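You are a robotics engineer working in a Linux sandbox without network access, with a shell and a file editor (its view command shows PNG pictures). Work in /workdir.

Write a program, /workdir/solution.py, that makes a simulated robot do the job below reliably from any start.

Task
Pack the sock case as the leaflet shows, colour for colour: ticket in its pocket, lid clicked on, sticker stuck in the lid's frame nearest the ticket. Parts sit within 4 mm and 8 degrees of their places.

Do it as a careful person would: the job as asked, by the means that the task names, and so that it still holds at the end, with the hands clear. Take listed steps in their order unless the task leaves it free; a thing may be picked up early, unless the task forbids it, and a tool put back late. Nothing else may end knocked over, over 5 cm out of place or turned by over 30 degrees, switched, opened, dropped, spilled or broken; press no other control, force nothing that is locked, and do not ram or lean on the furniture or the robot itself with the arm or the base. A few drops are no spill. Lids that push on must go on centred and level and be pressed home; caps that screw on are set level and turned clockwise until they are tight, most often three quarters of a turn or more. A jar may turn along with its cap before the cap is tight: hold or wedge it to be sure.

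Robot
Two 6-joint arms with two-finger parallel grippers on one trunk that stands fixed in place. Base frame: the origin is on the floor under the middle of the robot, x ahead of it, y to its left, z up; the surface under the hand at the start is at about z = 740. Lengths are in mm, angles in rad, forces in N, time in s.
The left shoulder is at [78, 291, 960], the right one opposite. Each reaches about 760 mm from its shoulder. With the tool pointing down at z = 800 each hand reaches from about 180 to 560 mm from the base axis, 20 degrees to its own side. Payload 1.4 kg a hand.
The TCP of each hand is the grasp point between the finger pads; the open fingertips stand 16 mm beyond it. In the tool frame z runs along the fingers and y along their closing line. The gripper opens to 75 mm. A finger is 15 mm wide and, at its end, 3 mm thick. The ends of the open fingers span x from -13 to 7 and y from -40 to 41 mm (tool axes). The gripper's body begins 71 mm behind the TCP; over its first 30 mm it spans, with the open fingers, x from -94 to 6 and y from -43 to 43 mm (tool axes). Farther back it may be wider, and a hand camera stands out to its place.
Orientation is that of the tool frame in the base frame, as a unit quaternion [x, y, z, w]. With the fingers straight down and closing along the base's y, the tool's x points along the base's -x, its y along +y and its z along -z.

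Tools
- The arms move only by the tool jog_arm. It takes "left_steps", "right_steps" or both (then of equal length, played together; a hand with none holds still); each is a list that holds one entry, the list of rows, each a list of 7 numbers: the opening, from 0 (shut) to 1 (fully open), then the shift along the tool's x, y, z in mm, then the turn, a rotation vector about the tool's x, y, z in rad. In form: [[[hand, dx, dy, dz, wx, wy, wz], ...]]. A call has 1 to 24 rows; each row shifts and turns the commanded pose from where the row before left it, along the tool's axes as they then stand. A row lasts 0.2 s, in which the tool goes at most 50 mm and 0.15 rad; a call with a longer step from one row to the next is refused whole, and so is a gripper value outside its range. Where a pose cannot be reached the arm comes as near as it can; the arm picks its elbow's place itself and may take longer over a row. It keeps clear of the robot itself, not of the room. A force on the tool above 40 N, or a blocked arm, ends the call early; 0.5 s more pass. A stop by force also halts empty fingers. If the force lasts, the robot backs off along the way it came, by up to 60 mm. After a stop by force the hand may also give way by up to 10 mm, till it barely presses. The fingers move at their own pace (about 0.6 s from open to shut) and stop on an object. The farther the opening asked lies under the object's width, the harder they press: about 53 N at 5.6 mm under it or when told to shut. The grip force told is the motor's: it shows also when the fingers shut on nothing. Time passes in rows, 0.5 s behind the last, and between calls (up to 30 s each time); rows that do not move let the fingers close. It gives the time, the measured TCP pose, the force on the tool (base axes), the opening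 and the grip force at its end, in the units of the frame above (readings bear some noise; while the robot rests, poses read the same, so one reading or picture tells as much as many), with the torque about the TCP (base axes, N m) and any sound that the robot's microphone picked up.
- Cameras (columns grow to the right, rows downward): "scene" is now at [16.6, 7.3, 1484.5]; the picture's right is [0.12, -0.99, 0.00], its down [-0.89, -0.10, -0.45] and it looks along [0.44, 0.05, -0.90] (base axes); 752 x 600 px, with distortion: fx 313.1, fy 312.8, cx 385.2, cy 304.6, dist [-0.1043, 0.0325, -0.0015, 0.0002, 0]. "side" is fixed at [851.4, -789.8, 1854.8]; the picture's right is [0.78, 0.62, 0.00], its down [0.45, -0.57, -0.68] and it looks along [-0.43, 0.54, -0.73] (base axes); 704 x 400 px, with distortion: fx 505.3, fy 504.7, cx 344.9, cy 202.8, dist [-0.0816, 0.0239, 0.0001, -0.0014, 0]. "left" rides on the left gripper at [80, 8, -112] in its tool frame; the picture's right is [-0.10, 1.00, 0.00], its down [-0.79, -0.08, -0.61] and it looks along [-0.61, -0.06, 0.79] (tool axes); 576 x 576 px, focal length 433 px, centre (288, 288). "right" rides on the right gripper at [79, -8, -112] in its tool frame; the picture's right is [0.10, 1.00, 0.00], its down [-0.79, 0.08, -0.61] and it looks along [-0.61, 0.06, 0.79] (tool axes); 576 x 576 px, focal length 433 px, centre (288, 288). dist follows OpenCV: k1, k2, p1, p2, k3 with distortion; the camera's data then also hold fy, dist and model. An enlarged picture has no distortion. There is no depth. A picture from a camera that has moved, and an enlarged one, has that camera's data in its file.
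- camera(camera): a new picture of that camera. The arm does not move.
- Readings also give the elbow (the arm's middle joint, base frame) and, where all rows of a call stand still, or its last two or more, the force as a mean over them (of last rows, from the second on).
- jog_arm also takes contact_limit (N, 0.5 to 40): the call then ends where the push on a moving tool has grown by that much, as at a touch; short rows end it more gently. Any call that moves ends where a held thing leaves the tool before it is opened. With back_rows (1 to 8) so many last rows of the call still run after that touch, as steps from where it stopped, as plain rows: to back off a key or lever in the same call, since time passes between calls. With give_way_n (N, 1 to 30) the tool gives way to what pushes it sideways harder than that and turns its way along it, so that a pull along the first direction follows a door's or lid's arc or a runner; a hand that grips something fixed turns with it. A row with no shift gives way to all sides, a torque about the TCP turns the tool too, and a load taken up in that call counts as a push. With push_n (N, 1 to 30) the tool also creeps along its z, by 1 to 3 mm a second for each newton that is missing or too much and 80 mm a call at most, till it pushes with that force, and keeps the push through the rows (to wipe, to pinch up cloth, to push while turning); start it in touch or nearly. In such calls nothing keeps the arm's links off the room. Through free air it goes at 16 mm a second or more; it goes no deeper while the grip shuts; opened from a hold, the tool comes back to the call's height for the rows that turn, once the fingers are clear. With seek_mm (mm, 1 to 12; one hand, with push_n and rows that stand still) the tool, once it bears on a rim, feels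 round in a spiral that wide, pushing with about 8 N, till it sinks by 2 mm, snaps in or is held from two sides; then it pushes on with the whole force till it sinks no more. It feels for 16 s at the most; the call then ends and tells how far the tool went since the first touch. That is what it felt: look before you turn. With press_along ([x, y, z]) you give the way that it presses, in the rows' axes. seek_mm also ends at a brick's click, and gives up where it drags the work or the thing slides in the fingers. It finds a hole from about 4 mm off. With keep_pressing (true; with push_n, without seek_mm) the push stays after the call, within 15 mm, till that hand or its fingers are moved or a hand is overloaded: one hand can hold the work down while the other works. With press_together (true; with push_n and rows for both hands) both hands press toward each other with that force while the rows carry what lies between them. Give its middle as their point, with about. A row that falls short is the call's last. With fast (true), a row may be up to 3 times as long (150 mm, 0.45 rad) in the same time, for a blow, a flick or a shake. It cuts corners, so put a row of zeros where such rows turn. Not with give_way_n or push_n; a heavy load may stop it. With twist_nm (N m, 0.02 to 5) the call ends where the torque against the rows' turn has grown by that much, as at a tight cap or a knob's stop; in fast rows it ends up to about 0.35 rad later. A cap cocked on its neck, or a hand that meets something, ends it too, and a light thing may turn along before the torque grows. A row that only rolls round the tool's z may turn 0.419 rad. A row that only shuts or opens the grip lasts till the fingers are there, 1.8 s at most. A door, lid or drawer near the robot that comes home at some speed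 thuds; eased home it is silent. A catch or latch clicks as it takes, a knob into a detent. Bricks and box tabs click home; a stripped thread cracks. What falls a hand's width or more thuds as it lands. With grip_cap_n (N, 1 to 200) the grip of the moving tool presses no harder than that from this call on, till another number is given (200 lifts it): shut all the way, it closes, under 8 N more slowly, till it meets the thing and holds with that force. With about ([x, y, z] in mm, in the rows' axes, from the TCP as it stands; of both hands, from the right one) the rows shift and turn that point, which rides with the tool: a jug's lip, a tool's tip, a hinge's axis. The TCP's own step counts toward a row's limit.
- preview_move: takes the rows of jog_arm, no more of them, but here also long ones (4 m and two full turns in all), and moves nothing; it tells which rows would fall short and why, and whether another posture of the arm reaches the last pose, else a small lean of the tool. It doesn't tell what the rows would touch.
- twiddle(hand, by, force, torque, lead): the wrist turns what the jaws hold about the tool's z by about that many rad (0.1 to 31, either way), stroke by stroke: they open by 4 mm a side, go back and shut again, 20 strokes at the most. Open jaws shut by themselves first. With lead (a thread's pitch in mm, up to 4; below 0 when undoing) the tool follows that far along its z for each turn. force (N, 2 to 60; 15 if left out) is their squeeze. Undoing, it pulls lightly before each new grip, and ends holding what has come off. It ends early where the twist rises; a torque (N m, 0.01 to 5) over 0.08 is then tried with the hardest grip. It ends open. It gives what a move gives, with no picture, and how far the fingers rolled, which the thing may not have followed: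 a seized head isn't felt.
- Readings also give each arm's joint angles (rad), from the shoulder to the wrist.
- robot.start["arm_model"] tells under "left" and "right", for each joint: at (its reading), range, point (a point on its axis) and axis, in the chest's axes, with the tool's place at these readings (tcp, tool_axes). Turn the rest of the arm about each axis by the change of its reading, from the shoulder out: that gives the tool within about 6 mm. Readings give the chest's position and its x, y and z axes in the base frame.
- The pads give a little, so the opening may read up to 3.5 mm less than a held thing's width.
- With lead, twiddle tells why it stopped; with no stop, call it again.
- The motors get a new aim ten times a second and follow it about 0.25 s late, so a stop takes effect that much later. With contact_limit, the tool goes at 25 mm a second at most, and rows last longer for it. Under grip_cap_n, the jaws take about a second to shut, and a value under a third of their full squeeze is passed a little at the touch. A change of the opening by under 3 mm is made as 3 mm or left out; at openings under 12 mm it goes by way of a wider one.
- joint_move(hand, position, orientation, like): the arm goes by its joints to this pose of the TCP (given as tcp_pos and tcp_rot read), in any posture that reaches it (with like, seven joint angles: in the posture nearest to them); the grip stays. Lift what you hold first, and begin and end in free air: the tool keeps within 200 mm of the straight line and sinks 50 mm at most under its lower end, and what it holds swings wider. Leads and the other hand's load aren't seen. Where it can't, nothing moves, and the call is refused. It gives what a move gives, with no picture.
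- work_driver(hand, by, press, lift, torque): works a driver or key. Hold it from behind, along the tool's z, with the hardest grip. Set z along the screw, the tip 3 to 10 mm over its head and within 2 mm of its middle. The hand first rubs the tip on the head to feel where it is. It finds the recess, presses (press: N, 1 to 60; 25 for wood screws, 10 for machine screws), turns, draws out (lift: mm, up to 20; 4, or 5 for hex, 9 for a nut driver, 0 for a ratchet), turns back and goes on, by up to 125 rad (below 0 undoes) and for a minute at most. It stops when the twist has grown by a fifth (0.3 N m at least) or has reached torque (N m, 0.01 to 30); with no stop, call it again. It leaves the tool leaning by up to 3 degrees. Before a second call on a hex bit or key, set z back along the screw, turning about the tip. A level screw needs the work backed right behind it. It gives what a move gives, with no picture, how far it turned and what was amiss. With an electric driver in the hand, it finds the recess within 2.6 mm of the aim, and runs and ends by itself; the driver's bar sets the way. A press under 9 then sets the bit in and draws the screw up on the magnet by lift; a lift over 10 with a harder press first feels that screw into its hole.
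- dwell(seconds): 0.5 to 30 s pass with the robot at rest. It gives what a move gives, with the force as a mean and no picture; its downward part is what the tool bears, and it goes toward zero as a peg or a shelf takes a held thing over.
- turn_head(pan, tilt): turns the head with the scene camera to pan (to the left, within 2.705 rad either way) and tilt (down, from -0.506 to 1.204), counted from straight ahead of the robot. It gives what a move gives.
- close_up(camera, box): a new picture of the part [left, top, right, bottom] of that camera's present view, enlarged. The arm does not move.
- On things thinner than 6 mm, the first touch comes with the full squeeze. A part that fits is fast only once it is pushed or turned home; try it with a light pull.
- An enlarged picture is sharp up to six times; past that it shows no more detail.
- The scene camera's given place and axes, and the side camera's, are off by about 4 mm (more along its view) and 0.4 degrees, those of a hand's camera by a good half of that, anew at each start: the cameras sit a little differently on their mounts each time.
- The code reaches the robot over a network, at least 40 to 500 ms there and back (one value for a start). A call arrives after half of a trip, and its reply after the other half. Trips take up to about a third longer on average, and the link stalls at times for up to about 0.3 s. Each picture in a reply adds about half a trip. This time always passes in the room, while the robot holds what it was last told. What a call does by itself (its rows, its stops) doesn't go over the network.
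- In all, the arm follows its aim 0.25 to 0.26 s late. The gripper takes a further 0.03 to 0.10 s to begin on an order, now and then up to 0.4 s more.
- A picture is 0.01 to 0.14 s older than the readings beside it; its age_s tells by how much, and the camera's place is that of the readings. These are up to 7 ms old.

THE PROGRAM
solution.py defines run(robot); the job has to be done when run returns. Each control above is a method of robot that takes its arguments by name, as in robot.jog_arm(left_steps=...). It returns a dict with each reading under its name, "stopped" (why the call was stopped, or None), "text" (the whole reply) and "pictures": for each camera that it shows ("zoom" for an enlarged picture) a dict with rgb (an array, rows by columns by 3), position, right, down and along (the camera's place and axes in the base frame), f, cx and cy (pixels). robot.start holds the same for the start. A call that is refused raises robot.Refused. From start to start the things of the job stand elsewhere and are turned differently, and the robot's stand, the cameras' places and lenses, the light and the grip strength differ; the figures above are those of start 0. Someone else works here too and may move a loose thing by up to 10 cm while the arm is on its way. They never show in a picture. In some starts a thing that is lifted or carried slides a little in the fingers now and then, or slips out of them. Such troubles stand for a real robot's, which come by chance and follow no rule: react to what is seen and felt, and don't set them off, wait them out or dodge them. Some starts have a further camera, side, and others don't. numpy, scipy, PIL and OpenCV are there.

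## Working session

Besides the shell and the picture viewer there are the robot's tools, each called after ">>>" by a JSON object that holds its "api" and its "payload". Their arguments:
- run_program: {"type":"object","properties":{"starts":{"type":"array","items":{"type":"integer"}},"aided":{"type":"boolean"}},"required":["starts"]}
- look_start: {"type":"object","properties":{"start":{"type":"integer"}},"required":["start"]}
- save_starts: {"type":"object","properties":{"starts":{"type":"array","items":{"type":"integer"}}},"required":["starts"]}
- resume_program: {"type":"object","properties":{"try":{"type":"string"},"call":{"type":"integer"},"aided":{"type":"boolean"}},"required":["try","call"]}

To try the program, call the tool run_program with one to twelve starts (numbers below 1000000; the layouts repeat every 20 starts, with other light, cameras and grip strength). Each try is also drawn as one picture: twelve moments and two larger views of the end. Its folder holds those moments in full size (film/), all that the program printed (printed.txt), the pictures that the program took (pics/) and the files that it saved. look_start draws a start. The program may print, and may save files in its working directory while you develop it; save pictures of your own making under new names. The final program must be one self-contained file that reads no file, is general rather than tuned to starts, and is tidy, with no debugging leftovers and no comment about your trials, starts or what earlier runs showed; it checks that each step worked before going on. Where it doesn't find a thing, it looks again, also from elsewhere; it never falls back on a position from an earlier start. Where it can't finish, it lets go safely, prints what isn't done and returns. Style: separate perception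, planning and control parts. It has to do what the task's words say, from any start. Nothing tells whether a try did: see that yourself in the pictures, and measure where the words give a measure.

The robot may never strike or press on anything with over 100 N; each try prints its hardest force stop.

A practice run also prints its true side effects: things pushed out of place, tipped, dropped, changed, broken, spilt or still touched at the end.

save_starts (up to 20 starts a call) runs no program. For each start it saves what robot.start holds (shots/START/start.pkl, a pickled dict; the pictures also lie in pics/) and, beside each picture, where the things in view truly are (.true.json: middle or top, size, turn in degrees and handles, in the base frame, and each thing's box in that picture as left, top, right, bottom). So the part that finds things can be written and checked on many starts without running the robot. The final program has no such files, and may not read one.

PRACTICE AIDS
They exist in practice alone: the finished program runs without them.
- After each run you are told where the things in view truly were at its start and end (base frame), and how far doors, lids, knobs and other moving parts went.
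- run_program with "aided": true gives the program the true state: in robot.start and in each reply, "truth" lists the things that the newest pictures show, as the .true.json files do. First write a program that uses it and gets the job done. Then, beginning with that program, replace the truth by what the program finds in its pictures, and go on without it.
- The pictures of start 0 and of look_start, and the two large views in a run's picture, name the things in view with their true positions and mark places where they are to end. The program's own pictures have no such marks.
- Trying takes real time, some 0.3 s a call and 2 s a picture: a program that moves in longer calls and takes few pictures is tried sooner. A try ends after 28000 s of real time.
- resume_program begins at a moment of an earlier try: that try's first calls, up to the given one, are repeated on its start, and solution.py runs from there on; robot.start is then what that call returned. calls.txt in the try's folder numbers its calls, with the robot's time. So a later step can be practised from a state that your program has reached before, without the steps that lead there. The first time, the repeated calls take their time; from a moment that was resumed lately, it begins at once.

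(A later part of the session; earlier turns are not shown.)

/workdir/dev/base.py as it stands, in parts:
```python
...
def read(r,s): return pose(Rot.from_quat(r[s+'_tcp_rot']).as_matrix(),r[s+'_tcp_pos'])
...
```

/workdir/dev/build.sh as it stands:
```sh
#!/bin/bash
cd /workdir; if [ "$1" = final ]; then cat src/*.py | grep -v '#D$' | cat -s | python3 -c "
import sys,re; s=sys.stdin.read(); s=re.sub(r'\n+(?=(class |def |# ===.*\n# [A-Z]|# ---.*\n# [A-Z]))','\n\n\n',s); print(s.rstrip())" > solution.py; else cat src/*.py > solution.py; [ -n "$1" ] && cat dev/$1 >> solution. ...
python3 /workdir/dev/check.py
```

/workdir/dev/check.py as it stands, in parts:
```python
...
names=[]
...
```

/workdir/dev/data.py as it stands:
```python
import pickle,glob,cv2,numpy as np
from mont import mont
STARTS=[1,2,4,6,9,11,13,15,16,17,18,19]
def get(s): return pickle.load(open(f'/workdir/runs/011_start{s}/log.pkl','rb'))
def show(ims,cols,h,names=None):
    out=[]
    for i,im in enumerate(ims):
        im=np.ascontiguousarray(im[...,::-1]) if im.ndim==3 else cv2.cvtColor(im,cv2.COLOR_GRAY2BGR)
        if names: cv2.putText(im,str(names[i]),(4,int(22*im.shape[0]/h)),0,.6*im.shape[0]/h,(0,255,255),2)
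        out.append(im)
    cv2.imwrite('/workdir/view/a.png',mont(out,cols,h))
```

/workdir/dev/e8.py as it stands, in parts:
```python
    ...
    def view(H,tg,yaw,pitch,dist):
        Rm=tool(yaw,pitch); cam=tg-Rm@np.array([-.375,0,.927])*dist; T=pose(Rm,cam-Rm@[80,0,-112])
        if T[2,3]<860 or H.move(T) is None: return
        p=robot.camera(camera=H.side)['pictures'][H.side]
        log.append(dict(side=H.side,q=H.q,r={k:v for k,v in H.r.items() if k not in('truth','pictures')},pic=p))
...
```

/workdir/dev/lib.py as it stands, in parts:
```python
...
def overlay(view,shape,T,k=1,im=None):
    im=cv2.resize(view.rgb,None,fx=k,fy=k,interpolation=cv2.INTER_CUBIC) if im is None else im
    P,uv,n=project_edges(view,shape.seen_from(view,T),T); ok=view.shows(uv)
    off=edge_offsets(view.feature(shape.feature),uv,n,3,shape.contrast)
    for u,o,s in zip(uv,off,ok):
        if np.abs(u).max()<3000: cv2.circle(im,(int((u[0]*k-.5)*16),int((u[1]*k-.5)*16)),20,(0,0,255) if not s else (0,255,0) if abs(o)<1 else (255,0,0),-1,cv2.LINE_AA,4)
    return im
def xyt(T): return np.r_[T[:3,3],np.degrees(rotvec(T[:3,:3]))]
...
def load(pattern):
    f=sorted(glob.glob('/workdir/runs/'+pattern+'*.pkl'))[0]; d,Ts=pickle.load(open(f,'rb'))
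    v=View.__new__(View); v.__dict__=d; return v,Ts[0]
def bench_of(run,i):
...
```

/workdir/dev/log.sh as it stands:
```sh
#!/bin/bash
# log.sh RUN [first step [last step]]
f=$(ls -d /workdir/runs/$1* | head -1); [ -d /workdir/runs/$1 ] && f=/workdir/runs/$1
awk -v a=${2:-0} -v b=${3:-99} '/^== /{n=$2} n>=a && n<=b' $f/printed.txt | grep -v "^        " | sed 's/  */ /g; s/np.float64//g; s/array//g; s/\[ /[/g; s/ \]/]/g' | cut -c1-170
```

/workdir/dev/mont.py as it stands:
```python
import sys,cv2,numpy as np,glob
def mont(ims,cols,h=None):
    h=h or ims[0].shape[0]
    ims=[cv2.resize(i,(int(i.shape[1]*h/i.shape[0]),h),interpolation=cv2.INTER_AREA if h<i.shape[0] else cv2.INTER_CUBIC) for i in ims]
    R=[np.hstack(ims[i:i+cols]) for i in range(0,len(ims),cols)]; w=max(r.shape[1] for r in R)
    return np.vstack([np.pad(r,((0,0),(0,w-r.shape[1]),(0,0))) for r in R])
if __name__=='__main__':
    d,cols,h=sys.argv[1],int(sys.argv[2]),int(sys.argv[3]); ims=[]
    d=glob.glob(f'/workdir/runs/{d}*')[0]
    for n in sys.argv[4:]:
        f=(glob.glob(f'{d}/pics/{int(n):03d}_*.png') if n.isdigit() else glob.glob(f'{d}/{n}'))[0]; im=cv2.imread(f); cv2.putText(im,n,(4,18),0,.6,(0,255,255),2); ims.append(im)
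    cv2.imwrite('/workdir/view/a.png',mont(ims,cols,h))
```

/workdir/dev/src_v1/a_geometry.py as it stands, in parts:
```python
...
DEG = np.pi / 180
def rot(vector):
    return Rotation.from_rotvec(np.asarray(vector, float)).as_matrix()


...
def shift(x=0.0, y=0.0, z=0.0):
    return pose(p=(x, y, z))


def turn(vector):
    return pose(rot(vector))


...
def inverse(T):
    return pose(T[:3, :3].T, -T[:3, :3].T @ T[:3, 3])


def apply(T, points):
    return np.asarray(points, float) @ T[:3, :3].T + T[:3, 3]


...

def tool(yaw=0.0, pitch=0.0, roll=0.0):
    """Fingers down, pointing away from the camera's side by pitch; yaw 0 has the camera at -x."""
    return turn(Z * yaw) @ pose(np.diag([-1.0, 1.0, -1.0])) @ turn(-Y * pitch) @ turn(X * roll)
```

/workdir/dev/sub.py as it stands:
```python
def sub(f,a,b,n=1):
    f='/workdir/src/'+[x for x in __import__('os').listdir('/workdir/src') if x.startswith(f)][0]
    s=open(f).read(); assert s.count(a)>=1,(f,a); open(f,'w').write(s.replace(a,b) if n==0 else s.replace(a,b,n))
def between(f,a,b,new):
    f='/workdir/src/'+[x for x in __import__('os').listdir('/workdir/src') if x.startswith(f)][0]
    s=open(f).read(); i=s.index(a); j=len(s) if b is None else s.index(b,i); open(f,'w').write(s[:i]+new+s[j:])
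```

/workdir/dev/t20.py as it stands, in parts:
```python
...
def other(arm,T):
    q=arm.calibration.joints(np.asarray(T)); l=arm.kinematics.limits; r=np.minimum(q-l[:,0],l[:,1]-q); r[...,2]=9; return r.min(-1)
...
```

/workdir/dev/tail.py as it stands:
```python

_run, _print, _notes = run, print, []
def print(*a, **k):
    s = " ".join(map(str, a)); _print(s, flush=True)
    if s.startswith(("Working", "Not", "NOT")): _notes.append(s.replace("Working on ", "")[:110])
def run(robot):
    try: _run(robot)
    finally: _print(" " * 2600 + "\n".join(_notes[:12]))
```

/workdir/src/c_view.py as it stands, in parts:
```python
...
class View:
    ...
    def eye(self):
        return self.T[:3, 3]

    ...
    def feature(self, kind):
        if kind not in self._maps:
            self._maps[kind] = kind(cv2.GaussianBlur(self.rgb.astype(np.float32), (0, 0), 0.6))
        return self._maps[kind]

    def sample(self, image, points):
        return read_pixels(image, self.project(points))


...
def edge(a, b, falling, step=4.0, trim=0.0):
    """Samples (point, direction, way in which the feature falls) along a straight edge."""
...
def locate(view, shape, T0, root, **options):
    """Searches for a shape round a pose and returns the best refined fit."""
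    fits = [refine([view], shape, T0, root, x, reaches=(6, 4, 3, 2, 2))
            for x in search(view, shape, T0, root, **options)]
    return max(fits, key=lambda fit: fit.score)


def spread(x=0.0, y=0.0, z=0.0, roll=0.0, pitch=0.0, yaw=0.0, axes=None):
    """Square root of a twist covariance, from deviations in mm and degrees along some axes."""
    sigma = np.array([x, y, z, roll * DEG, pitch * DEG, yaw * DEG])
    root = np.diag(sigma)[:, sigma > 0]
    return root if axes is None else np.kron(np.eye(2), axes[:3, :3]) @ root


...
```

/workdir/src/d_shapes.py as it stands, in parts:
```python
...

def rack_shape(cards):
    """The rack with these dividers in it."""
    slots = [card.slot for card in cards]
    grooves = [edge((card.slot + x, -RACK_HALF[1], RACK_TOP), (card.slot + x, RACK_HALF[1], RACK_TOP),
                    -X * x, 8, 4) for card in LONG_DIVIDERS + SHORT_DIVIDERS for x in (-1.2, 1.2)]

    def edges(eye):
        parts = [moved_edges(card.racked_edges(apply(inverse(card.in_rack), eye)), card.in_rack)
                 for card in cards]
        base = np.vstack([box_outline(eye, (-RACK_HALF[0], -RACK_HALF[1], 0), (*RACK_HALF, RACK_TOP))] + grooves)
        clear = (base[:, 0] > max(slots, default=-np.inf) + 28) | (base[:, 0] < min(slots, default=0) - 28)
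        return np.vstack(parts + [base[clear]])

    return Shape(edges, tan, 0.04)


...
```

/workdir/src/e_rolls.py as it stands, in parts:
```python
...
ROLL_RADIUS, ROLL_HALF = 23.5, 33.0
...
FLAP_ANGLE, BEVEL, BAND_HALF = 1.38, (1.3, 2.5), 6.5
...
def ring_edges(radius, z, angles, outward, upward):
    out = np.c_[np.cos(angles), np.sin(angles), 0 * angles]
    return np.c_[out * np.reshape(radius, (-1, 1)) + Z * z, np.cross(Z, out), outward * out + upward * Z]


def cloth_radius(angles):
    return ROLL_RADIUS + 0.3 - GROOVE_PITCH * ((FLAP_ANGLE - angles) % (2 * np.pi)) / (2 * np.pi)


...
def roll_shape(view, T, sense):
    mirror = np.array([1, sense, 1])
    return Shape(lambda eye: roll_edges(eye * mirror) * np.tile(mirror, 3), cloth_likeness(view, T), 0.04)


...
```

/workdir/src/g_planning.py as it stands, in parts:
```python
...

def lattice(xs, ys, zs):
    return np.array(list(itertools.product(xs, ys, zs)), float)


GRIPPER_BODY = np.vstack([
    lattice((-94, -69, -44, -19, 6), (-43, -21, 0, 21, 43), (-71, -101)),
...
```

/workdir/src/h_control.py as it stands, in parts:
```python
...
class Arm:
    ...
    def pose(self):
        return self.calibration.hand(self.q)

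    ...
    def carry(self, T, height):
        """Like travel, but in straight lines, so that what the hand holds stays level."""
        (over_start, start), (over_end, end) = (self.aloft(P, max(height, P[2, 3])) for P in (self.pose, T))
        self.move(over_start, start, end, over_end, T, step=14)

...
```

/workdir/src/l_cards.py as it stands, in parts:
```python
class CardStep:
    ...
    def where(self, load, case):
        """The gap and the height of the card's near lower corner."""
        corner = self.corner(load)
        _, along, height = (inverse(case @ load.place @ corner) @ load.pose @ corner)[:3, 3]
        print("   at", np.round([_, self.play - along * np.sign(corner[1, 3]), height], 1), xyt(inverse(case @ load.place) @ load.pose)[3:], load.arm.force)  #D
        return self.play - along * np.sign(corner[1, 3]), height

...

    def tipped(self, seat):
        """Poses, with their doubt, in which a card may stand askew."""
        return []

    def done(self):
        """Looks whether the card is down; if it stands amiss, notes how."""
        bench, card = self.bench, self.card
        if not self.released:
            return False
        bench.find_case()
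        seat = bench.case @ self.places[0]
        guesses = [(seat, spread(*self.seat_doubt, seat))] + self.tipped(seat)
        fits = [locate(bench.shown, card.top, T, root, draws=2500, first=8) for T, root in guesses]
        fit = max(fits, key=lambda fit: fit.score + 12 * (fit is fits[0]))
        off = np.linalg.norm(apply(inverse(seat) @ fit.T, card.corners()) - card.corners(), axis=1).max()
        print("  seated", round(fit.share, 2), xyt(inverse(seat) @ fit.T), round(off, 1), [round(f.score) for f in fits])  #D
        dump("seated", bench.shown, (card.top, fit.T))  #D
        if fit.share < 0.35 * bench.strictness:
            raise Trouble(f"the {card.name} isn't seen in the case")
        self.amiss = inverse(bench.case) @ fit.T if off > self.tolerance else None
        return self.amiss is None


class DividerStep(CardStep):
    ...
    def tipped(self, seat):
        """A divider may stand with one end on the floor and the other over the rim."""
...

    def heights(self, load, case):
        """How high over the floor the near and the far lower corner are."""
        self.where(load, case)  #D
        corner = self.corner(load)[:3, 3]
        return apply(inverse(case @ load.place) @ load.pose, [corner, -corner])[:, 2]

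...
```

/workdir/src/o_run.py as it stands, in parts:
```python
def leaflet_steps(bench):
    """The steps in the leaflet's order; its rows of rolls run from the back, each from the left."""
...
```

```bash
cd /workdir && cat > /tmp/t.py <<'E'
import sys; sys.path.insert(0,'/workdir/dev')
from lib import *
from mont import mont
ims=[]
for s,k in ((24,3),(26,4),(59,2)):
    run=f'032_start{s}'; b=bench_of(run,1); steps=leaflet_steps(b)[1:6]
    fs=sorted(glob.glob(f'/workdir/runs/{run}/d*.pkl')); names=[f.split('_')[-1][:-4] for f in fs]
    i=[i for i,n in enumerate(names) if n=='seated'][k]; f=fs[i]
    v,T=load(f[len('/workdir/runs/'):-4]); _,case=load(fs[i-1][len('/workdir/runs/'):-4])
    st=min(steps,key=lambda st: np.linalg.norm((case@st.places[0]-T)[:3,3])+50*abs(abs((case@st.places[0])[0,0])-abs(T[0,0])))
    seat=case@st.places[0]
    g=[(seat,spread(*st.seat_doubt,seat))]+st.tipped(seat)
    fits=[locate(v,st.card.top,T,r,draws=2500,first=8) for T,r in g]
    for f in fits[:2]:
        print(s,xyt(inverse(seat)@f.T),f.count,round(f.share,2),round(f.score)); ims.append(overlay(v,st.card.top,f.T)[...,::-1])
cv2.imwrite('/workdir/view/a.png',mont(ims[0::2]+ims[1::2],3,520))
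E
python3 /tmp/t.py
```

```text
24 [ 1.86  0.11  0.09  0.2   0.35 -0.2 ] 92 0.85 80
24 [ 1.01  7.33 24.85 17.1  -0.11  0.54] 100 0.93 96
26 [ 2.15 -0.    0.05  0.02  0.41 -0.22] 94 0.87 82
26 [ 2.09  7.19 25.   17.21  0.42 -0.17] 101 0.94 97
59 [ 2.26  0.21 -0.08  0.12  0.42  0.09] 90 0.83 75
59 [ 1.01  7.52 24.77 17.04 -0.01  1.11] 97 0.9 90
```

View /workdir/view/a.png

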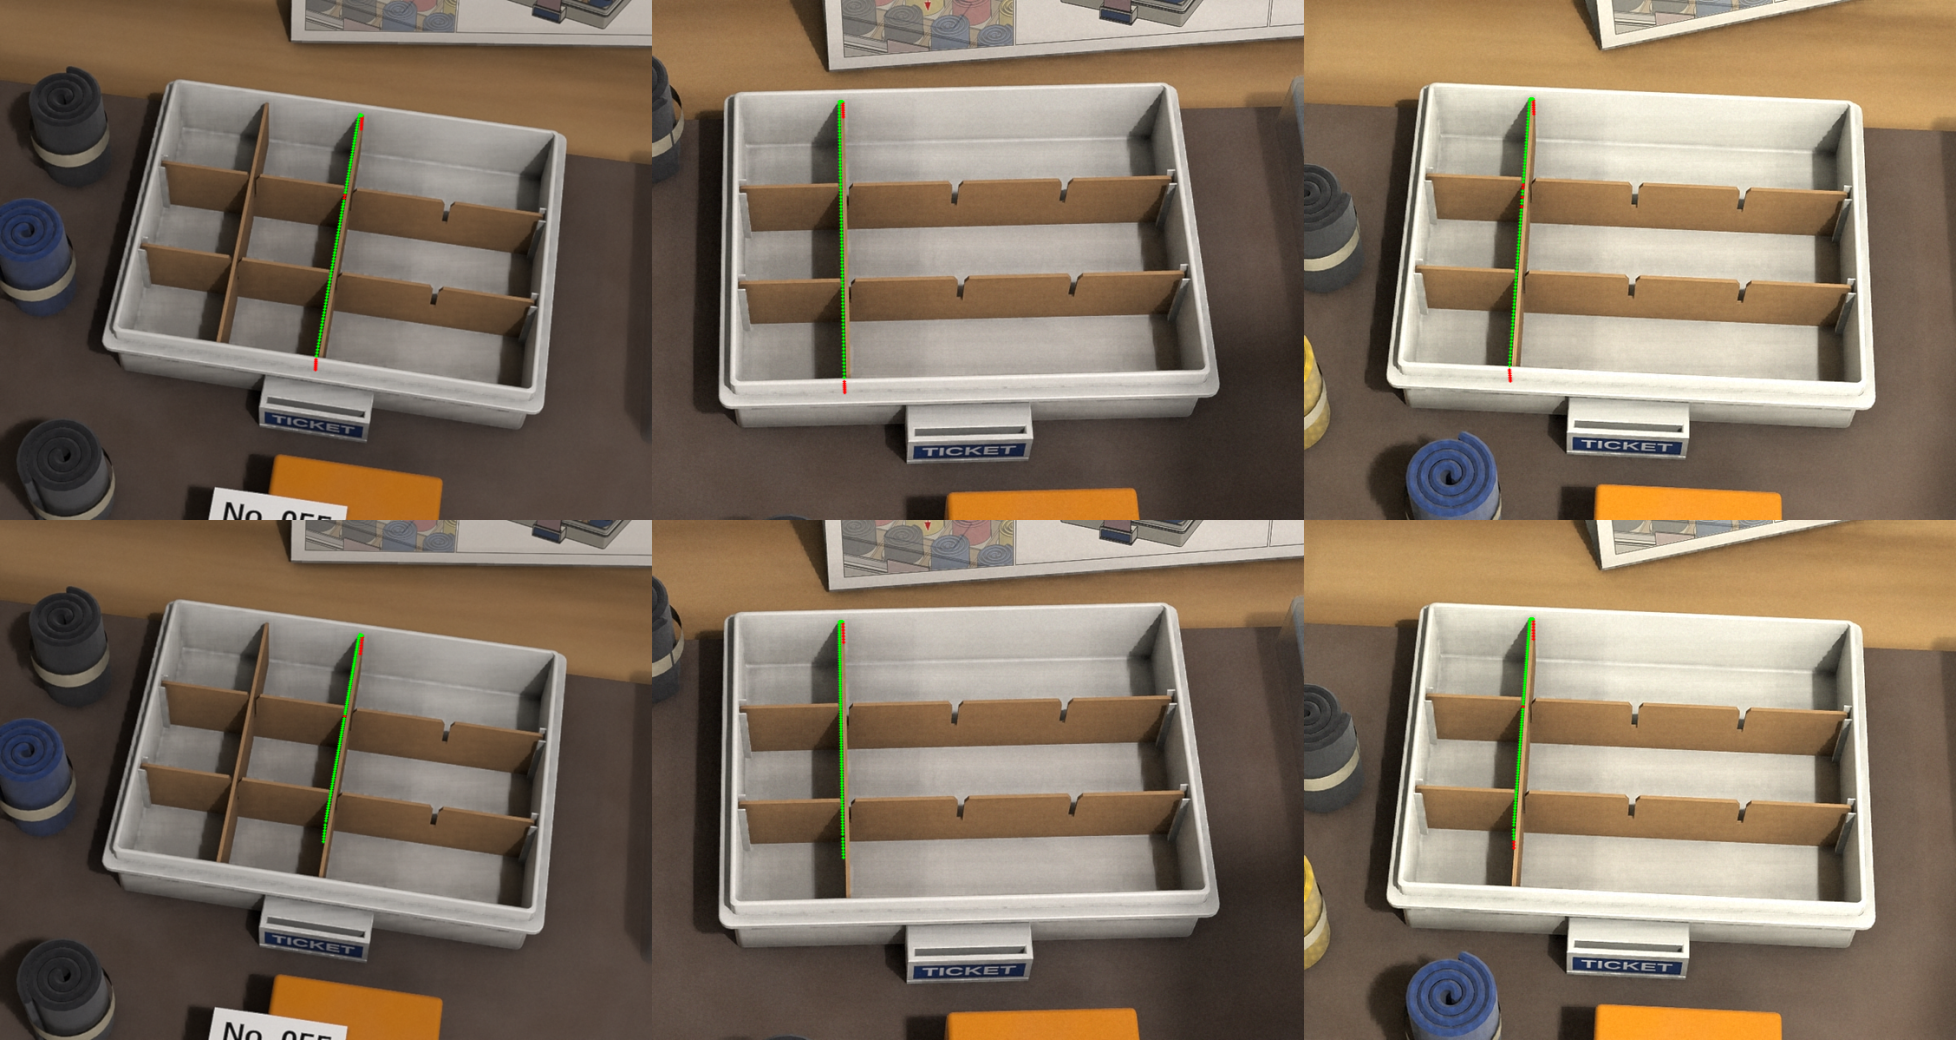

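```bash
cd /workdir && cat > /tmp/e.py <<'E'
import sys; sys.path.insert(0,'/workdir/dev')
from sub import *
between('l_','''    def tipped(self, seat):
        """A divider may''','    def heights(','''    def tipped(self, seat):
        """A divider that covers the rim at one end stands on the floor with the other."""
        half, guesses = self.card.length / 2, []
        for end in (-1, 1):
            if card_on_rim(self.bench.shown, seat @ shift(0, -end * (half + self.play + 1.4), self.mouth)):
                foot = seat @ shift(y=end * (half - 10))
                T = foot @ turn(-X * end * np.arcsin(self.mouth / (2 * half - 10))) @ shift(y=-end * half)
                guesses.append((T, carry((T - foot)[:3, 3]) @ spread(4, 8, 0.3, 0.6, 1, 1.5, seat)))
        return guesses

''')
sub('l_','fit = max(fits, key=lambda fit: fit.score + 12 * (fit is fits[0]))','fit = max(fits, key=lambda fit: fit.score)')
sub('d_','''def rack_shape(cards):''','''def card_on_rim(view, T):
    """Whether something brown crosses the case's white rim, which runs along the x of this pose."""
    points = apply(T, lattice(np.arange(-30, 30, 0.5), (-0.7, 0.7), (0,)))
    warm = view.sample(view.feature(warmth), points).reshape(-1, 2).min(1)
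    print("   rim", round(float(warm.max() - np.percentile(warm, 10)), 2), end="")  #D
    return warm.max() - np.percentile(warm, 10) > 0.2


def rack_shape(cards):''')
sub('g_','''def lattice(xs, ys, zs):
    return np.array(list(itertools.product(xs, ys, zs)), float)


''','')
sub('a_','''def tool(yaw''','''def lattice(xs, ys, zs):
    return np.array(list(itertools.product(xs, ys, zs)), float)


def tool(yaw''')
E
python3 /tmp/e.py && sed -i 's/, 2), end="")  #D/, 2))  #D/' src/d_shapes.py && dev/build.sh && cat > /tmp/t.py <<'E'
import sys; sys.path.insert(0,'/workdir/dev')
from lib import *
for s in (22,24,26,33,49,51,55,56,58,59):
    run=f'032_start{s}'; b=bench_of(run,1); steps=leaflet_steps(b)[1:6]
    fs=sorted(glob.glob(f'/workdir/runs/{run}/d*.pkl')); names=[f.split('_')[-1][:-4] for f in fs]; out=[]
    for i,f in enumerate(fs):
        if names[i]=='seated' and len(out)<(7 if s!=51 else 1):
            v,T=load(f[len('/workdir/runs/'):-4]); _,case=load(fs[i-1][len('/workdir/runs/'):-4])
            st=min(steps,key=lambda st: np.linalg.norm((case@st.places[0]-T)[:3,3])+50*abs(abs((case@st.places[0])[0,0])-abs(T[0,0])))
            seat=case@st.places[0]; b.shown=v
            if np.linalg.norm((seat-T)[:2,3])>25: continue
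            out.append(len(st.tipped(seat)))
    print(s,out)
E
python3 /tmp/t.py | tr '\n' ' ' | sed 's/ *rim//g; s/\] /]\n/g'
```

```text
 0.01 0.01 0.01 0.03 0.01 0.01 0.02 0.01 0.04 0.02 22 [0, 0, 0, 0, 0]
0.01 0.01 0.01 0.01 0.01 0.02 0.01 0.01 0.01 0.01 24 [0, 0, 0, 0, 0]
0.02 0.01 0.29 0.01 0.29 0.02 0.02 0.02 0.02 0.01 0.02 0.01 0.02 0.01 26 [0, 1, 1, 0, 0, 0, 0]
0.01 0.01 0.01 0.01 0.01 0.02 0.02 0.02 0.01 0.01 33 [0, 0, 0, 0, 0]
0.44 0.01 0.47 0.01 0.01 0.01 0.02 0.01 0.01 0.01 0.01 0.01 0.04 0.01 49 [1, 1, 0, 0, 0, 0, 0]
0.53 0.01 51 [1]
0.01 0.03 0.02 0.04 0.01 0.01 0.01 0.01 0.03 0.02 55 [0, 0, 0, 0, 0]
0.01 0.01 0.01 0.02 0.01 0.02 0.01 0.02 0.01 0.02 56 [0, 0, 0, 0, 0]
0.01 0.01 0.01 0.01 0.01 0.02 0.01 0.02 0.01 0.01 58 [0, 0, 0, 0, 0]
0.04 0.03 0.02 0.02 0.02 0.03 0.01 0.02 0.01 0.02 59 [0, 0, 0, 0, 0]
```

```bash
cd /workdir && dev/log.sh 032_start58 6 18 | grep -v -E "settle|find case|sight case|held|cell \[" | cut -c1-150 | awk 'NR<=150' | grep -n -A42 -m1 "lying" ; dev/log.sh 032_start58 6 18 | grep -B12 -A3 "doesn't go into" | cut -c1-150 | head -60
```

```text
24: lying 0.8568874597549438 [720.2 519.4 763.5]
25- top -0.29635554594943964 -0.14475547252283127
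26- plan yellow roll left 1.0 pitch 30
27- sight yellow roll 0.73 0.6 [3.49 -2.82 -0.18] [3.37 -1.79 -1.05]
28- gap 46.2 [1.4 0.4 1.6 -0.1 -0.1 0.4]
29- down [-0.9 -0.2 -1.5 0.1 -0.1 -0.2] [-0.6 1. 3.3]
30- rolls [('yel', 342, 228), ('red', 490, 460), ('bla', 605, 261), ('yel', 342, 447), ('blu', 496, 287), ('blu', 413, 508), ('bla', 425, 259), ('red', 5
31- rolls [('yel', 342, 228), ('red', 490, 460), ('yel', 342, 447), ('bla', 605, 261), ('blu', 496, 287), ('blu', 413, 508), ('bla', 425, 259), ('red', 5
32- lying 0.8535556793212891 [720.3 519.5 763.5]
33- top -0.29961181343158977 -0.13648770299140145
34- plan lying white roll left 0.24 pitch 50
35-Working on a white roll stood up: the left arm can't reach there
36- rolls [('yel', 342, 228), ('red', 490, 460), ('yel', 342, 447), ('bla', 605, 261), ('blu', 496, 287), ('blu', 413, 507), ('bla', 425, 259), ('red', 5
37- lying 0.856293797492981 [720.2 519.4 763.5]
38- top -0.30013101248404883 -0.13330841593594572
39- plan lying white roll left -0.29 pitch 50
40-Working on a white roll stood up: no hand can move the lying white roll
41- rolls [('yel', 342, 228), ('red', 490, 460), ('yel', 342, 447), ('bla', 605, 261), ('blu', 496, 287), ('blu', 413, 508), ('bla', 425, 259), ('red', 5
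42- lying 0.8529188632965088 [720.3 519.4 763.5]
43- top -0.29723957230771464 -0.1371104553147942
44- plan lying white roll left -0.29 pitch 50
45-Working on a white roll stood up: no hand can move the lying white roll
46- rolls [('red', 490, 460), ('yel', 342, 228), ('yel', 342, 447), ('bla', 605, 261), ('blu', 496, 287), ('blu', 413, 508), ('bla', 425, 259), ('red', 5
47- lying 0.8597160577774048 [720.3 519.4 763.5]
48- top -0.29758068383589437 -0.1476996157389847
49- plan lying white roll left -0.29 pitch 50
50-Working on a white roll stood up: no hand can move the lying white roll
51- rolls [('red', 490, 460), ('yel', 342, 228), ('yel', 342, 447), ('bla', 605, 261), ('blu', 496, 287), ('blu', 413, 508), ('bla', 425, 259), ('red', 5
52- lying 0.8541852831840515 [720.3 519.4 763.5]
53- top -0.2972785590802188 -0.14486259252198652
54- plan lying white roll left -0.29 pitch 50
55-Working on a white roll stood up: no hand can move the lying white roll
56- rolls [('yel', 342, 228), ('yel', 342, 447), ('red', 490, 460), ('bla', 605, 261), ('blu', 496, 287), ('blu', 413, 508), ('bla', 425, 259), ('red', 5
57- lying 0.8499122858047485 [720.3 519.4 763.5]
58- top -0.2996411805061305 -0.14660707872631606
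59- plan lying white roll left -0.29 pitch 50
60-Working on a white roll stood up: no hand can move the lying white roll
61- rolls [('yel', 342, 228), ('red', 490, 460), ('bla', 605, 261), ('yel', 342, 447), ('blu', 496, 287), ('blu', 413, 508), ('bla', 425, 259), ('red', 5
62- lying 0.858850359916687 [720.3 519.4 763.5]
63- top -0.3001699455989527 -0.13337426449573053
64- plan lying white roll left -0.29 pitch 50
65-Working on a white roll stood up: no hand can move the lying white roll
66- rolls [('yel', 342, 228), ('red', 490, 460), ('yel', 342, 447), ('bla', 605, 261), ('blu', 413, 508), ('blu', 496, 287), ('bla', 425, 259), ('red', 5
 cell [(0.73, ([0.8, -0.]), 'red')] [0.2 -0.27 0.]
== 11 a yellow roll in its cell 864.6
 find case [520.6 54.6 749. 0. 0. -6.7] 0.87
 rolls [('yel', 342, 228), ('yel', 342, 447), ('bla', 605, 261), ('blu', 496, 287), ('blu', 413, 508), ('bla', 425, 259), ('red', 509, 343)]
 plan yellow roll left 1.0 pitch 35
 sight yellow roll 0.84 0.68 [-1.09 1.2 -1.48] [-0.5 1.58 -2.75]
 settle 0 [-0.9 -1.3 1.3 0.2 -0. -0.1]
 settle 0 [-1.3 -0.9 -0.8 0.1 -0.3 0.1]
 gap 46.2 [1.7 0.5 0.9 -0. 0.3 -0.3]
 held 0.55 33 [0.4 -0.1 1.2 -0.8 -0.6 -1.1] | 0.75 52 [-9.4 -9.8 -10.3 4.7 -5.9 -1.4]
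 sight case 1.0 42 [1.2 -0.6 0.2 -0. -0.3 0.]
 settle 0 [0.2 1. -1.1 0.2 -0.2 -0.]
Working on a yellow roll in its cell: the yellow roll doesn't go into its cell
 find case [520.6 54.6 749. 0. 0. -6.8] 0.87
 held 0.15 -30 [1.4 1.2 2.6 0.1 -0.3 -0.] | 0.74 44 [-0.7 -0.7 -1.7 8.9 -8.6 -0.1]
 sight case 1.0 46 [0.1 -0.5 -0.3 -0. -0.2 0.2]
--
 cell [(0.72, ([2.3, -0.2]), 'red')] [0.1 -1.53 0.]
== 13 a yellow roll in its cell 1058.5
 find case [520.6 54.6 749. 0. 0. -6.7] 0.87
 rolls [('yel', 342, 447), ('bla', 605, 261), ('blu', 413, 508), ('blu', 496, 287), ('bla', 425, 258)]
 plan yellow roll left 0.69 pitch 40
 sight yellow roll 0.66 0.65 [-0.35 -1.5 -0.9] [-0.6 -0.94 -1.28]
 settle 0 [1.9 0.6 -1. 0.1 0. 0.3]
 settle 0 [0.3 0.5 -0.5 -0.2 0.2 0.3]
 gap 46.2 [0.1 -0.2 0.7 0.3 -0.1 -0.2]
 held 0.76 61 [-2.9 3.9 -1.8 -0.3 0.5 -0.6] | 0.82 71 [-5.6 8.7 -5.7 -3. -1. -0.8]
 sight case 1.0 40 [-1.3 -3.2 -0.4 -0.4 0.2 0.1]
 settle 1 [-0.8 0.1 0. 0.1 0.4 -0.]
Working on a yellow roll in its cell: the yellow roll doesn't go into its cell
 find case [520.6 54.6 749. 0. 0. -6.7] 0.89
 held 0.32 -5 [2.4 -3.6 1.3 -0.4 -0.5 0.2] | 0.51 -1 [2.5 -5.5 2.1 -13.7 -8. -0.4]
 sight case 1.0 45 [-1.2 -2.6 -0.6 -0.4 0.3 0.1]
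--
 cell [(0.71, ([-0.9, 0.9]), 'blue')] [1.19 -0.48 0.]
 find case [520.6 54.8 749. 0. 0. -6.7] 0.89
 cell [(0.72, ([1.2, 0.1]), 'blue')] [1.19 -0.48 0.]
Not done: the rolls in the middle of their cells; the ticket in its place; the lid clicked on; the sticker stuck in its frame
a white roll stood up: no hand can move the lying white roll
a white roll stood up: no hand can move the lying white roll
a white roll stood up: no hand can move the lying white roll
a white roll stood up: no hand can move the lying white roll
a white roll stood up: no hand can move the lying white roll
a white roll stood up: no hand can move the lying white roll
a white roll stood up: no hand can move the lying white roll
a white roll stood up: no hand can move the lying white roll
a yellow roll in its cell: the yellow roll doesn't go into its cell
a yellow roll in its cell: the yellow roll doesn't go into its cell
a white roll stood up: no hand can move the lying white roll
```

```bash
cd /workdir && sed -i 's/np.percentile(warm, 10) > 0.2$/np.percentile(warm, 10) > 0.13/' src/d_shapes.py && grep -a -n -A12 -m1 "plan lying white roll left 0.24" runs/032_start58/printed.txt | cut -c1-330; python3 - <<'E'
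import glob,re
t=open('/workdir/runs/032_start58/printed.txt').read().split('\n')
hs=[l for l in t if l.startswith('   held')]
fs=sorted(glob.glob('/workdir/runs/032_start58/d*_held.png'))
for f,l in zip(fs,hs): print(f[-13:],re.sub(' +',' ',l)[:130])
E
grep -a -h "^   held" runs/032_*/printed.txt | awk -F'|' '{split($1,a," "); split($2,b," "); if (b[2]>a[3]+7) print}' | sed 's/  */ /g' | cut -c1-130
```

```text
235:  plan lying white roll left 0.24 pitch 50
236-Working on a white roll stood up: the left arm can't reach there
237-  rolls [('yel', 342, 228), ('red', 490, 460), ('yel', 342, 447), ('bla', 605, 261), ('blu', 496, 287), ('blu', 413, 507), ('bla', 425, 259), ('red', 509, 343)]
238-  lying 0.856293797492981 [720.2 519.4 763.5]
239-  top -0.30013101248404883 -0.13330841593594572
240-  plan lying white roll left -0.29 pitch 50
241-Working on a white roll stood up: no hand can move the lying white roll
242-  rolls [('yel', 342, 228), ('red', 490, 460), ('yel', 342, 447), ('bla', 605, 261), ('blu', 496, 287), ('blu', 413, 508), ('bla', 425, 259), ('red', 509, 343)]
243-  lying 0.8529188632965088 [720.3 519.4 763.5]
244-  top -0.29723957230771464 -0.1371104553147942
245-  plan lying white roll left -0.29 pitch 50
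246-Working on a white roll stood up: no hand can move the lying white roll
247-  rolls [('red', 490, 460), ('yel', 342, 228), ('yel', 342, 447), ('bla', 605, 261), ('blu', 496, 287), ('blu', 413, 508), ('bla', 425, 259), ('red', 509, 343)]
d019_held.png  held 0.88 54 [-0.6 2. 1.6 0.1 0.3 0.2] | 0.84 51 [-0.6 1.8 -0.1 -0.9 0.6 0.2]
d028_held.png  held 1.0 50 [-0.7 1.1 0.3 0.1 0.6 0.2] | 1.0 53 [-0.9 1.3 0.2 0.1 0.7 0.3]
d037_held.png  held 0.98 59 [ 0.1 -0.8 0.8 -0.1 0. -0. ] | 0.98 59 [ 0.1 -0.8 1.1 -0.4 -0. -0.1]
d046_held.png  held 0.74 31 [ 0.1 1.4 1.1 0.1 -0. -0. ] | 0.74 32 [ 0.1 1.4 1.1 0.1 -0. -0. ]
d058_held.png  held 0.91 40 [-0.1 1.7 0.7 0.1 0.2 0.1] | 0.77 33 [-0.6 -2. -1.6 -0.3 1.1 0.3]
d065_held.png  held 0.79 65 [ 0.7 0. -0.2 0.9 -0.6 -1.5] | 0.78 65 [ 1. 0.1 -0.4 1.4 -0.9 -2.3]
d070_held.png  held 0.48 12 [-5.8 4.2 2.4 -0.7 0.7 -1.1] | 0.5 25 [-6.3 4.5 2. -1.2 1. -1.8]
d076_held.png  held 0.76 62 [-0.7 0.3 0.9 -0.2 1.4 -1.1] | 0.79 68 [-0.8 0.3 0.9 -0.3 1.6 -1.4]
d092_held.png  held 0.63 43 [-0.1 1.1 -0.2 -0.8 -0.4 0.6] | 0.67 49 [-0.2 1.2 -0.3 -1. -0.7 0.9]
d098_held.png  held 0.55 33 [ 0.4 -0.1 1.2 -0.8 -0.6 -1.1] | 0.75 52 [ -9.4 -9.8 -10.3 4.7 -5.9 -1.4]
d101_held.png  held 0.15 -30 [ 1.4 1.2 2.6 0.1 -0.3 -0. ] | 0.74 44 [-0.7 -0.7 -1.7 8.9 -8.6 -0.1]
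d107_held.png  held 0.87 76 [ 1.4 -0.8 0.9 -0. -1.2 -1.1] | 0.84 73 [ 1.5 -0.8 0.9 -0. -1.3 -1.2]
d113_held.png  held 0.76 61 [-2.9 3.9 -1.8 -0.3 0.5 -0.6] | 0.82 71 [-5.6 8.7 -5.7 -3. -1. -0.8]
d116_held.png  held 0.32 -5 [ 2.4 -3.6 1.3 -0.4 -0.5 0.2] | 0.51 -1 [ 2.5 -5.5 2.1 -13.7 -8. -0.4]
d122_held.png  held 0.53 23 [-2.9 -1.3 -1.6 -1.2 1.6 0.9] | 0.6 36 [-1.7 -0.5 -4.5 1.3 2.6 -4.2]
d127_held.png  held 0.8 68 [-0.2 -0.1 1.2 0.6 1.4 -1.6] | 0.83 74 [-0.2 -0.1 1.2 0.7 1.6 -2. ]
d132_held.png  held 0.7 51 [ 2.3 -0.9 0.5 0.5 0.5 -0.5] | 0.79 64 [ 2.5 -0.9 0.3 1.2 0.5 -1.9]
d138_held.png  held 0.84 72 [ 0.9 0.2 1.6 0.8 0.3 -1.3] | 0.85 75 [ 1.2 0.1 1.3 1.5 0.2 -2.6]
 held 0.46 17 [-0.9 0.1 0.1 -0.5 -0.1 -0.7] | 0.52 28 [-4.2 -1.7 -2.3 0.7 -2.2 -0.9]
 held 0.74 62 [ 0. 0.2 1.6 0.1 0.3 -0.3] | 0.81 71 [ 3.2 4.4 -1.8 -2.7 2.2 -0.4]
 held 1.0 60 [ 0.3 -2. -0.1 -0.2 -0.1 -0.2] | 1.0 72 [-4.3 8.3 0.6 7.9 3.9 -0.4]
 held 0.56 32 [ 1.1 1. 0. -0.4 1.3 -0.2] | 0.61 41 [ 1.2 1.2 -0.1 -0.6 1.6 -0.1]
 held 0.57 36 [ 0.3 -1.6 0.4 0.5 0. -0. ] | 0.63 45 [ 0.6 -1.2 0.6 0.1 1.7 3.1]
 held 0.66 46 [ 0.5 -1. 0.3 0.1 -0.1 0. ] | 0.78 64 [ 0.3 -0.9 0.3 0.9 1.8 2.7]
 held 0.66 44 [ 1.8 -0.7 0.5 0.3 0.9 0.1] | 0.73 55 [ 2.8 -0.9 -0.6 1.7 2.3 -1.2]
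 held 0.82 71 [ 0.2 1.1 0.1 1.1 -0.3 0.6] | 0.87 79 [ 0.4 1.1 0.1 1.4 -1.7 2.5]
 held 0.74 55 [-0.4 -2.5 -1.3 1.7 1.3 0.9] | 0.79 69 [-0.4 -3. -1.6 2.1 1.5 0.9]
 held 0.56 30 [ 2.2 -0.3 -0.4 -0.1 1.2 0.1] | 0.61 40 [ 2.6 -0.6 -1.2 0.5 1.9 -1. ]
 held 0.43 12 [ 0.8 -3.1 -1.2 0.5 0.6 0.5] | 0.51 21 [ 2.9 -10.8 -6.4 4.7 1.1 -0.1]
 held 0.69 53 [-1.9 0.6 -0.1 0.1 0. 0.1] | 0.78 68 [-2.9 0.1 -0.6 -2.5 1.4 -4.9]
 held 0.65 46 [-0.3 -1.6 1.1 0.7 0.2 0.1] | 0.8 67 [-1. 7.6 -5.5 -4.5 -0. -0.6]
 held 0.66 46 [-0.5 0.5 -3.1 1. 0.9 0.1] | 0.81 69 [ 2.7 -4.4 -7.4 3.5 3. -0.1]
 held 0.55 30 [-0.3 0. -1.6 0.7 -0.6 -0.4] | 0.66 45 [ -3.9 -4.9 -14.1 0.2 -3. -4.4]
 held 0.9 18 [-0.2 8.5 2.9 0.8 0.3 0. ] | 0.93 35 [-0.4 8.8 2.7 0.9 0.5 0.1]
 held 0.48 17 [-0.9 2.6 -0.6 -1.7 0.7 -1. ] | 0.51 27 [-0.6 2.7 -0.7 -2.1 0.8 -1.4]
 held 0.36 2 [ 0.8 -2.1 1.7 0.3 0.2 0.1] | 0.43 13 [ 0.4 -1.8 1.9 0.3 2.5 3.2]
 held 0.8 68 [ 0.5 -1.6 -0.9 0.7 0. 0.2] | 0.88 82 [ 0.2 -1.1 -0.5 1.7 1.1 2.4]
 held 0.62 40 [ 1.2 -0.1 1.7 0.2 0.2 0. ] | 0.74 56 [ 5.2 -2.6 -7.9 -1.5 3. 4.1]
 held 0.48 12 [-5.8 4.2 2.4 -0.7 0.7 -1.1] | 0.5 25 [-6.3 4.5 2. -1.2 1. -1.8]
 held 0.55 33 [ 0.4 -0.1 1.2 -0.8 -0.6 -1.1] | 0.75 52 [ -9.4 -9.8 -10.3 4.7 -5.9 -1.4]
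 held 0.15 -30 [ 1.4 1.2 2.6 0.1 -0.3 -0. ] | 0.74 44 [-0.7 -0.7 -1.7 8.9 -8.6 -0.1]
 held 0.76 61 [-2.9 3.9 -1.8 -0.3 0.5 -0.6] | 0.82 71 [-5.6 8.7 -5.7 -3. -1. -0.8]
 held 0.53 23 [-2.9 -1.3 -1.6 -1.2 1.6 0.9] | 0.6 36 [-1.7 -0.5 -4.5 1.3 2.6 -4.2]
 held 0.7 51 [ 2.3 -0.9 0.5 0.5 0.5 -0.5] | 0.79 64 [ 2.5 -0.9 0.3 1.2 0.5 -1.9]
 held 0.74 59 [-1. -0.8 1.6 -0.9 1.4 0.4] | 0.79 68 [-4.4 -5.8 -2.1 1.4 -1.3 -0.1]
 held 0.78 66 [ 0.5 0.1 0.6 0.5 0.4 -1.3] | 0.83 74 [ 0.6 0.2 0.5 1.1 0.7 -2.3]
```

```bash
cd /workdir && python3 dev/mont.py 032_start58 3 576 'd070*png' 'd098*png' 'd101*png' 'd113*png' 'd116*png' 'd122*png'
```

```text
(no output)
```

View /workdir/view/a.png

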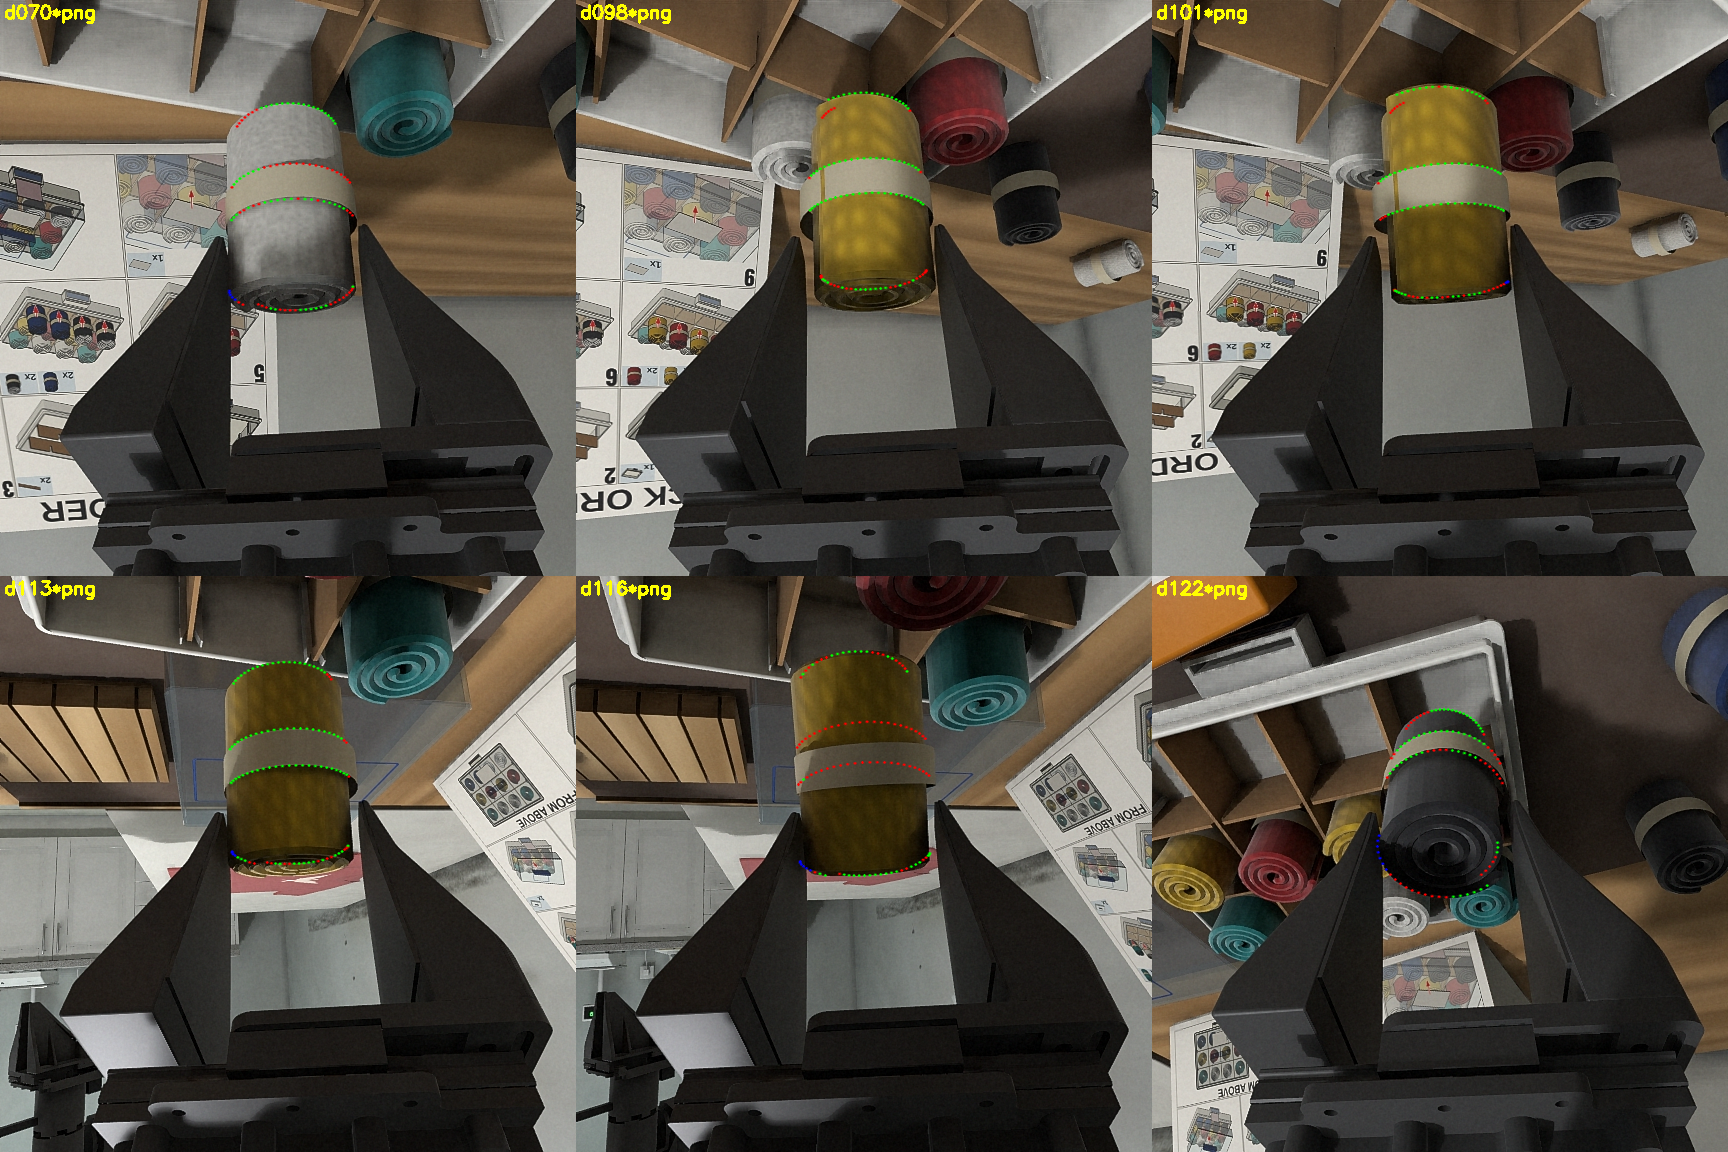

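```bash
cd /workdir && cat > dev/t40.py <<'E'
import sys,re; sys.path.insert(0,'/workdir/dev')
from lib import *
cases=[]
for s in (22,24,26,33,49,55,56,58,59):
    run=f'032_start{s}'; b=bench_of(run,7)
    t=open(f'/workdir/runs/{run}/printed.txt').read().split('\n'); step=0; hs=[]
    for l in t:
        if l.startswith('== '): step=int(l.split()[1])
        if l.startswith('   held'): hs.append((step,l))
    for f,(step,l) in zip(sorted(glob.glob(f'/workdir/runs/{run}/d*_held.pkl')),hs):
        if not 6<=step<=18: continue
        m=re.match(r'\s+held (\S+) (\S+) \[(.*?)\] \| (\S+) (\S+) \[(.*?)\]',l).groups()
        o=np.array((m[5] if float(m[4])>float(m[1])+7.4 else m[2]).split(),float)
        v,T=load(f[len('/workdir/runs/'):-4]); T=T@inverse(pose(rot(o[3:]*DEG),o[:3]))
        arm=min(b.arms,key=lambda a: abs((inverse(v.T@inverse(a.mount))@T)[1,3]))
        cases.append((f'{s}/{f[-13:-9]}',v,T,v.T@inverse(arm.mount)))
old=roll_edges
def sides(eye):
    angles=FLAP_ANGLE-np.linspace(0,2*np.pi,90,endpoint=False)
    ring=ring_edges(cloth_radius(angles),0,angles,1,0)
    ray=ring[:,:2]-eye[:2]; bearing=np.cross(eye[:2],ray)/np.linalg.norm(ray,axis=1)
    return np.vstack([edge(p[:3]-Z*29,p[:3]-Z*11,p[6:],1.5) for p in ring[[bearing.argmin(),bearing.argmax()]]])
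def nearrim(eye):
    toward, away = np.arctan2(eye[1], eye[0]), np.hypot(eye[0], eye[1])
    near = toward + np.linspace(-0.8, 0.8, 15) * np.arccos(min(ROLL_RADIUS / away, 1))
    return ring_edges(cloth_radius(near)-.6,ROLL_HALF-1.2,near,0,1)
variants={'old':old,'sides':lambda e:np.vstack([old(e),sides(e)]) if np.hypot(*e[:2])>60 else old(e),
 'both':lambda e:np.vstack([old(e),sides(e),nearrim(e)]) if np.hypot(*e[:2])>60 else old(e)}
res={}
for name,fn in variants.items():
    roll_edges=fn; out=[]
    for tag,v,T,hand in cases:
        root=carry(T[:3,3]-hand[:3,3])@spread(2.5,.5,2.5,.5,1,2,axes=hand)
        sh=roll_shape(v,T,1)
        a,c=(locate(v,sh,T,k*root,draws=2500,first=10) for k in (1,3)); v._maps={}
        out.append([np.linalg.norm((a.T-T)[:3,3]),np.linalg.norm((c.T-T)[:3,3]),a.score,c.score,a.share])
    out=res[name]=np.array(out); ch=np.where(out[:,3]>out[:,2]+7,out[:,1],out[:,0])
    print(name,'tight',np.percentile(out[:,0],[50,80,95,100]),'wide',np.percentile(out[:,1],[50,80,90,95,100]),'chosen',np.percentile(ch,[50,80,90,95,100]),'share',np.percentile(out[:,4],[0,5,50]))
    print('  ',[(cases[i][0],round(out[i,0],1),round(ch[i],1),round(out[i,3]-out[i,2])) for i in np.flatnonzero(ch>5)])
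E
time python3 dev/t40.py 2>&1 | sed 's/np.float64//g' | grep -v -i -E "deprecat|ray=ring"
```

```text
old tight [1.81 3.08 4.39 7.52] wide [ 2.    4.14  6.34  9.49 17.05] chosen [ 1.85  3.6   5.23  9.49 17.05] share [0.14 0.47 0.75]
   [('22/d078', (1.0), (5.1), 12), ('22/d105', (1.6), (5.7), 11), ('33/d070', (3.2), (12.9), 11), ('33/d097', (1.9), (12.7), 23), ('33/d103', (3.2), (9.0), 23), ('33/d116', (1.7), (15.4), 13), ('55/d155', (5.9), (5.9), 4), ('56/d114', (2.0), (9.8), 16), ('58/d070', (7.5), (8.0), 11), ('58/d098', (1.3), (17.0), 19), ('58/d113', (5.1), (11.9), 7), ('59/d074', (2.0), (7.6), 10)]
sides tight [1.81 3.08 4.39 7.52] wide [ 2.    4.14  6.34  9.49 17.05] chosen [ 1.85  3.6   5.23  9.49 17.05] share [0.14 0.47 0.75]
   [('22/d078', (1.0), (5.1), 12), ('22/d105', (1.6), (5.7), 11), ('33/d070', (3.2), (12.9), 11), ('33/d097', (1.9), (12.7), 23), ('33/d103', (3.2), (9.0), 23), ('33/d116', (1.7), (15.4), 13), ('55/d155', (5.9), (5.9), 4), ('56/d114', (2.0), (9.8), 16), ('58/d070', (7.5), (8.0), 11), ('58/d098', (1.3), (17.0), 19), ('58/d113', (5.1), (11.9), 7), ('59/d074', (2.0), (7.6), 10)]
both tight [1.81 3.08 4.39 7.52] wide [ 2.    4.14  6.34  9.49 17.05] chosen [ 1.85  3.6   5.23  9.49 17.05] share [0.14 0.47 0.75]
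   [('22/d078', (1.0), (5.1), 12), ('22/d105', (1.6), (5.7), 11), ('33/d070', (3.2), (12.9), 11), ('33/d097', (1.9), (12.7), 23), ('33/d103', (3.2), (9.0), 23), ('33/d116', (1.7), (15.4), 13), ('55/d155', (5.9), (5.9), 4), ('56/d114', (2.0), (9.8), 16), ('58/d070', (7.5), (8.0), 11), ('58/d098', (1.3), (17.0), 19), ('58/d113', (5.1), (11.9), 7), ('59/d074', (2.0), (7.6), 10)]
real	3m10.965s
user	3m4.270s
sys	0m4.426s
```

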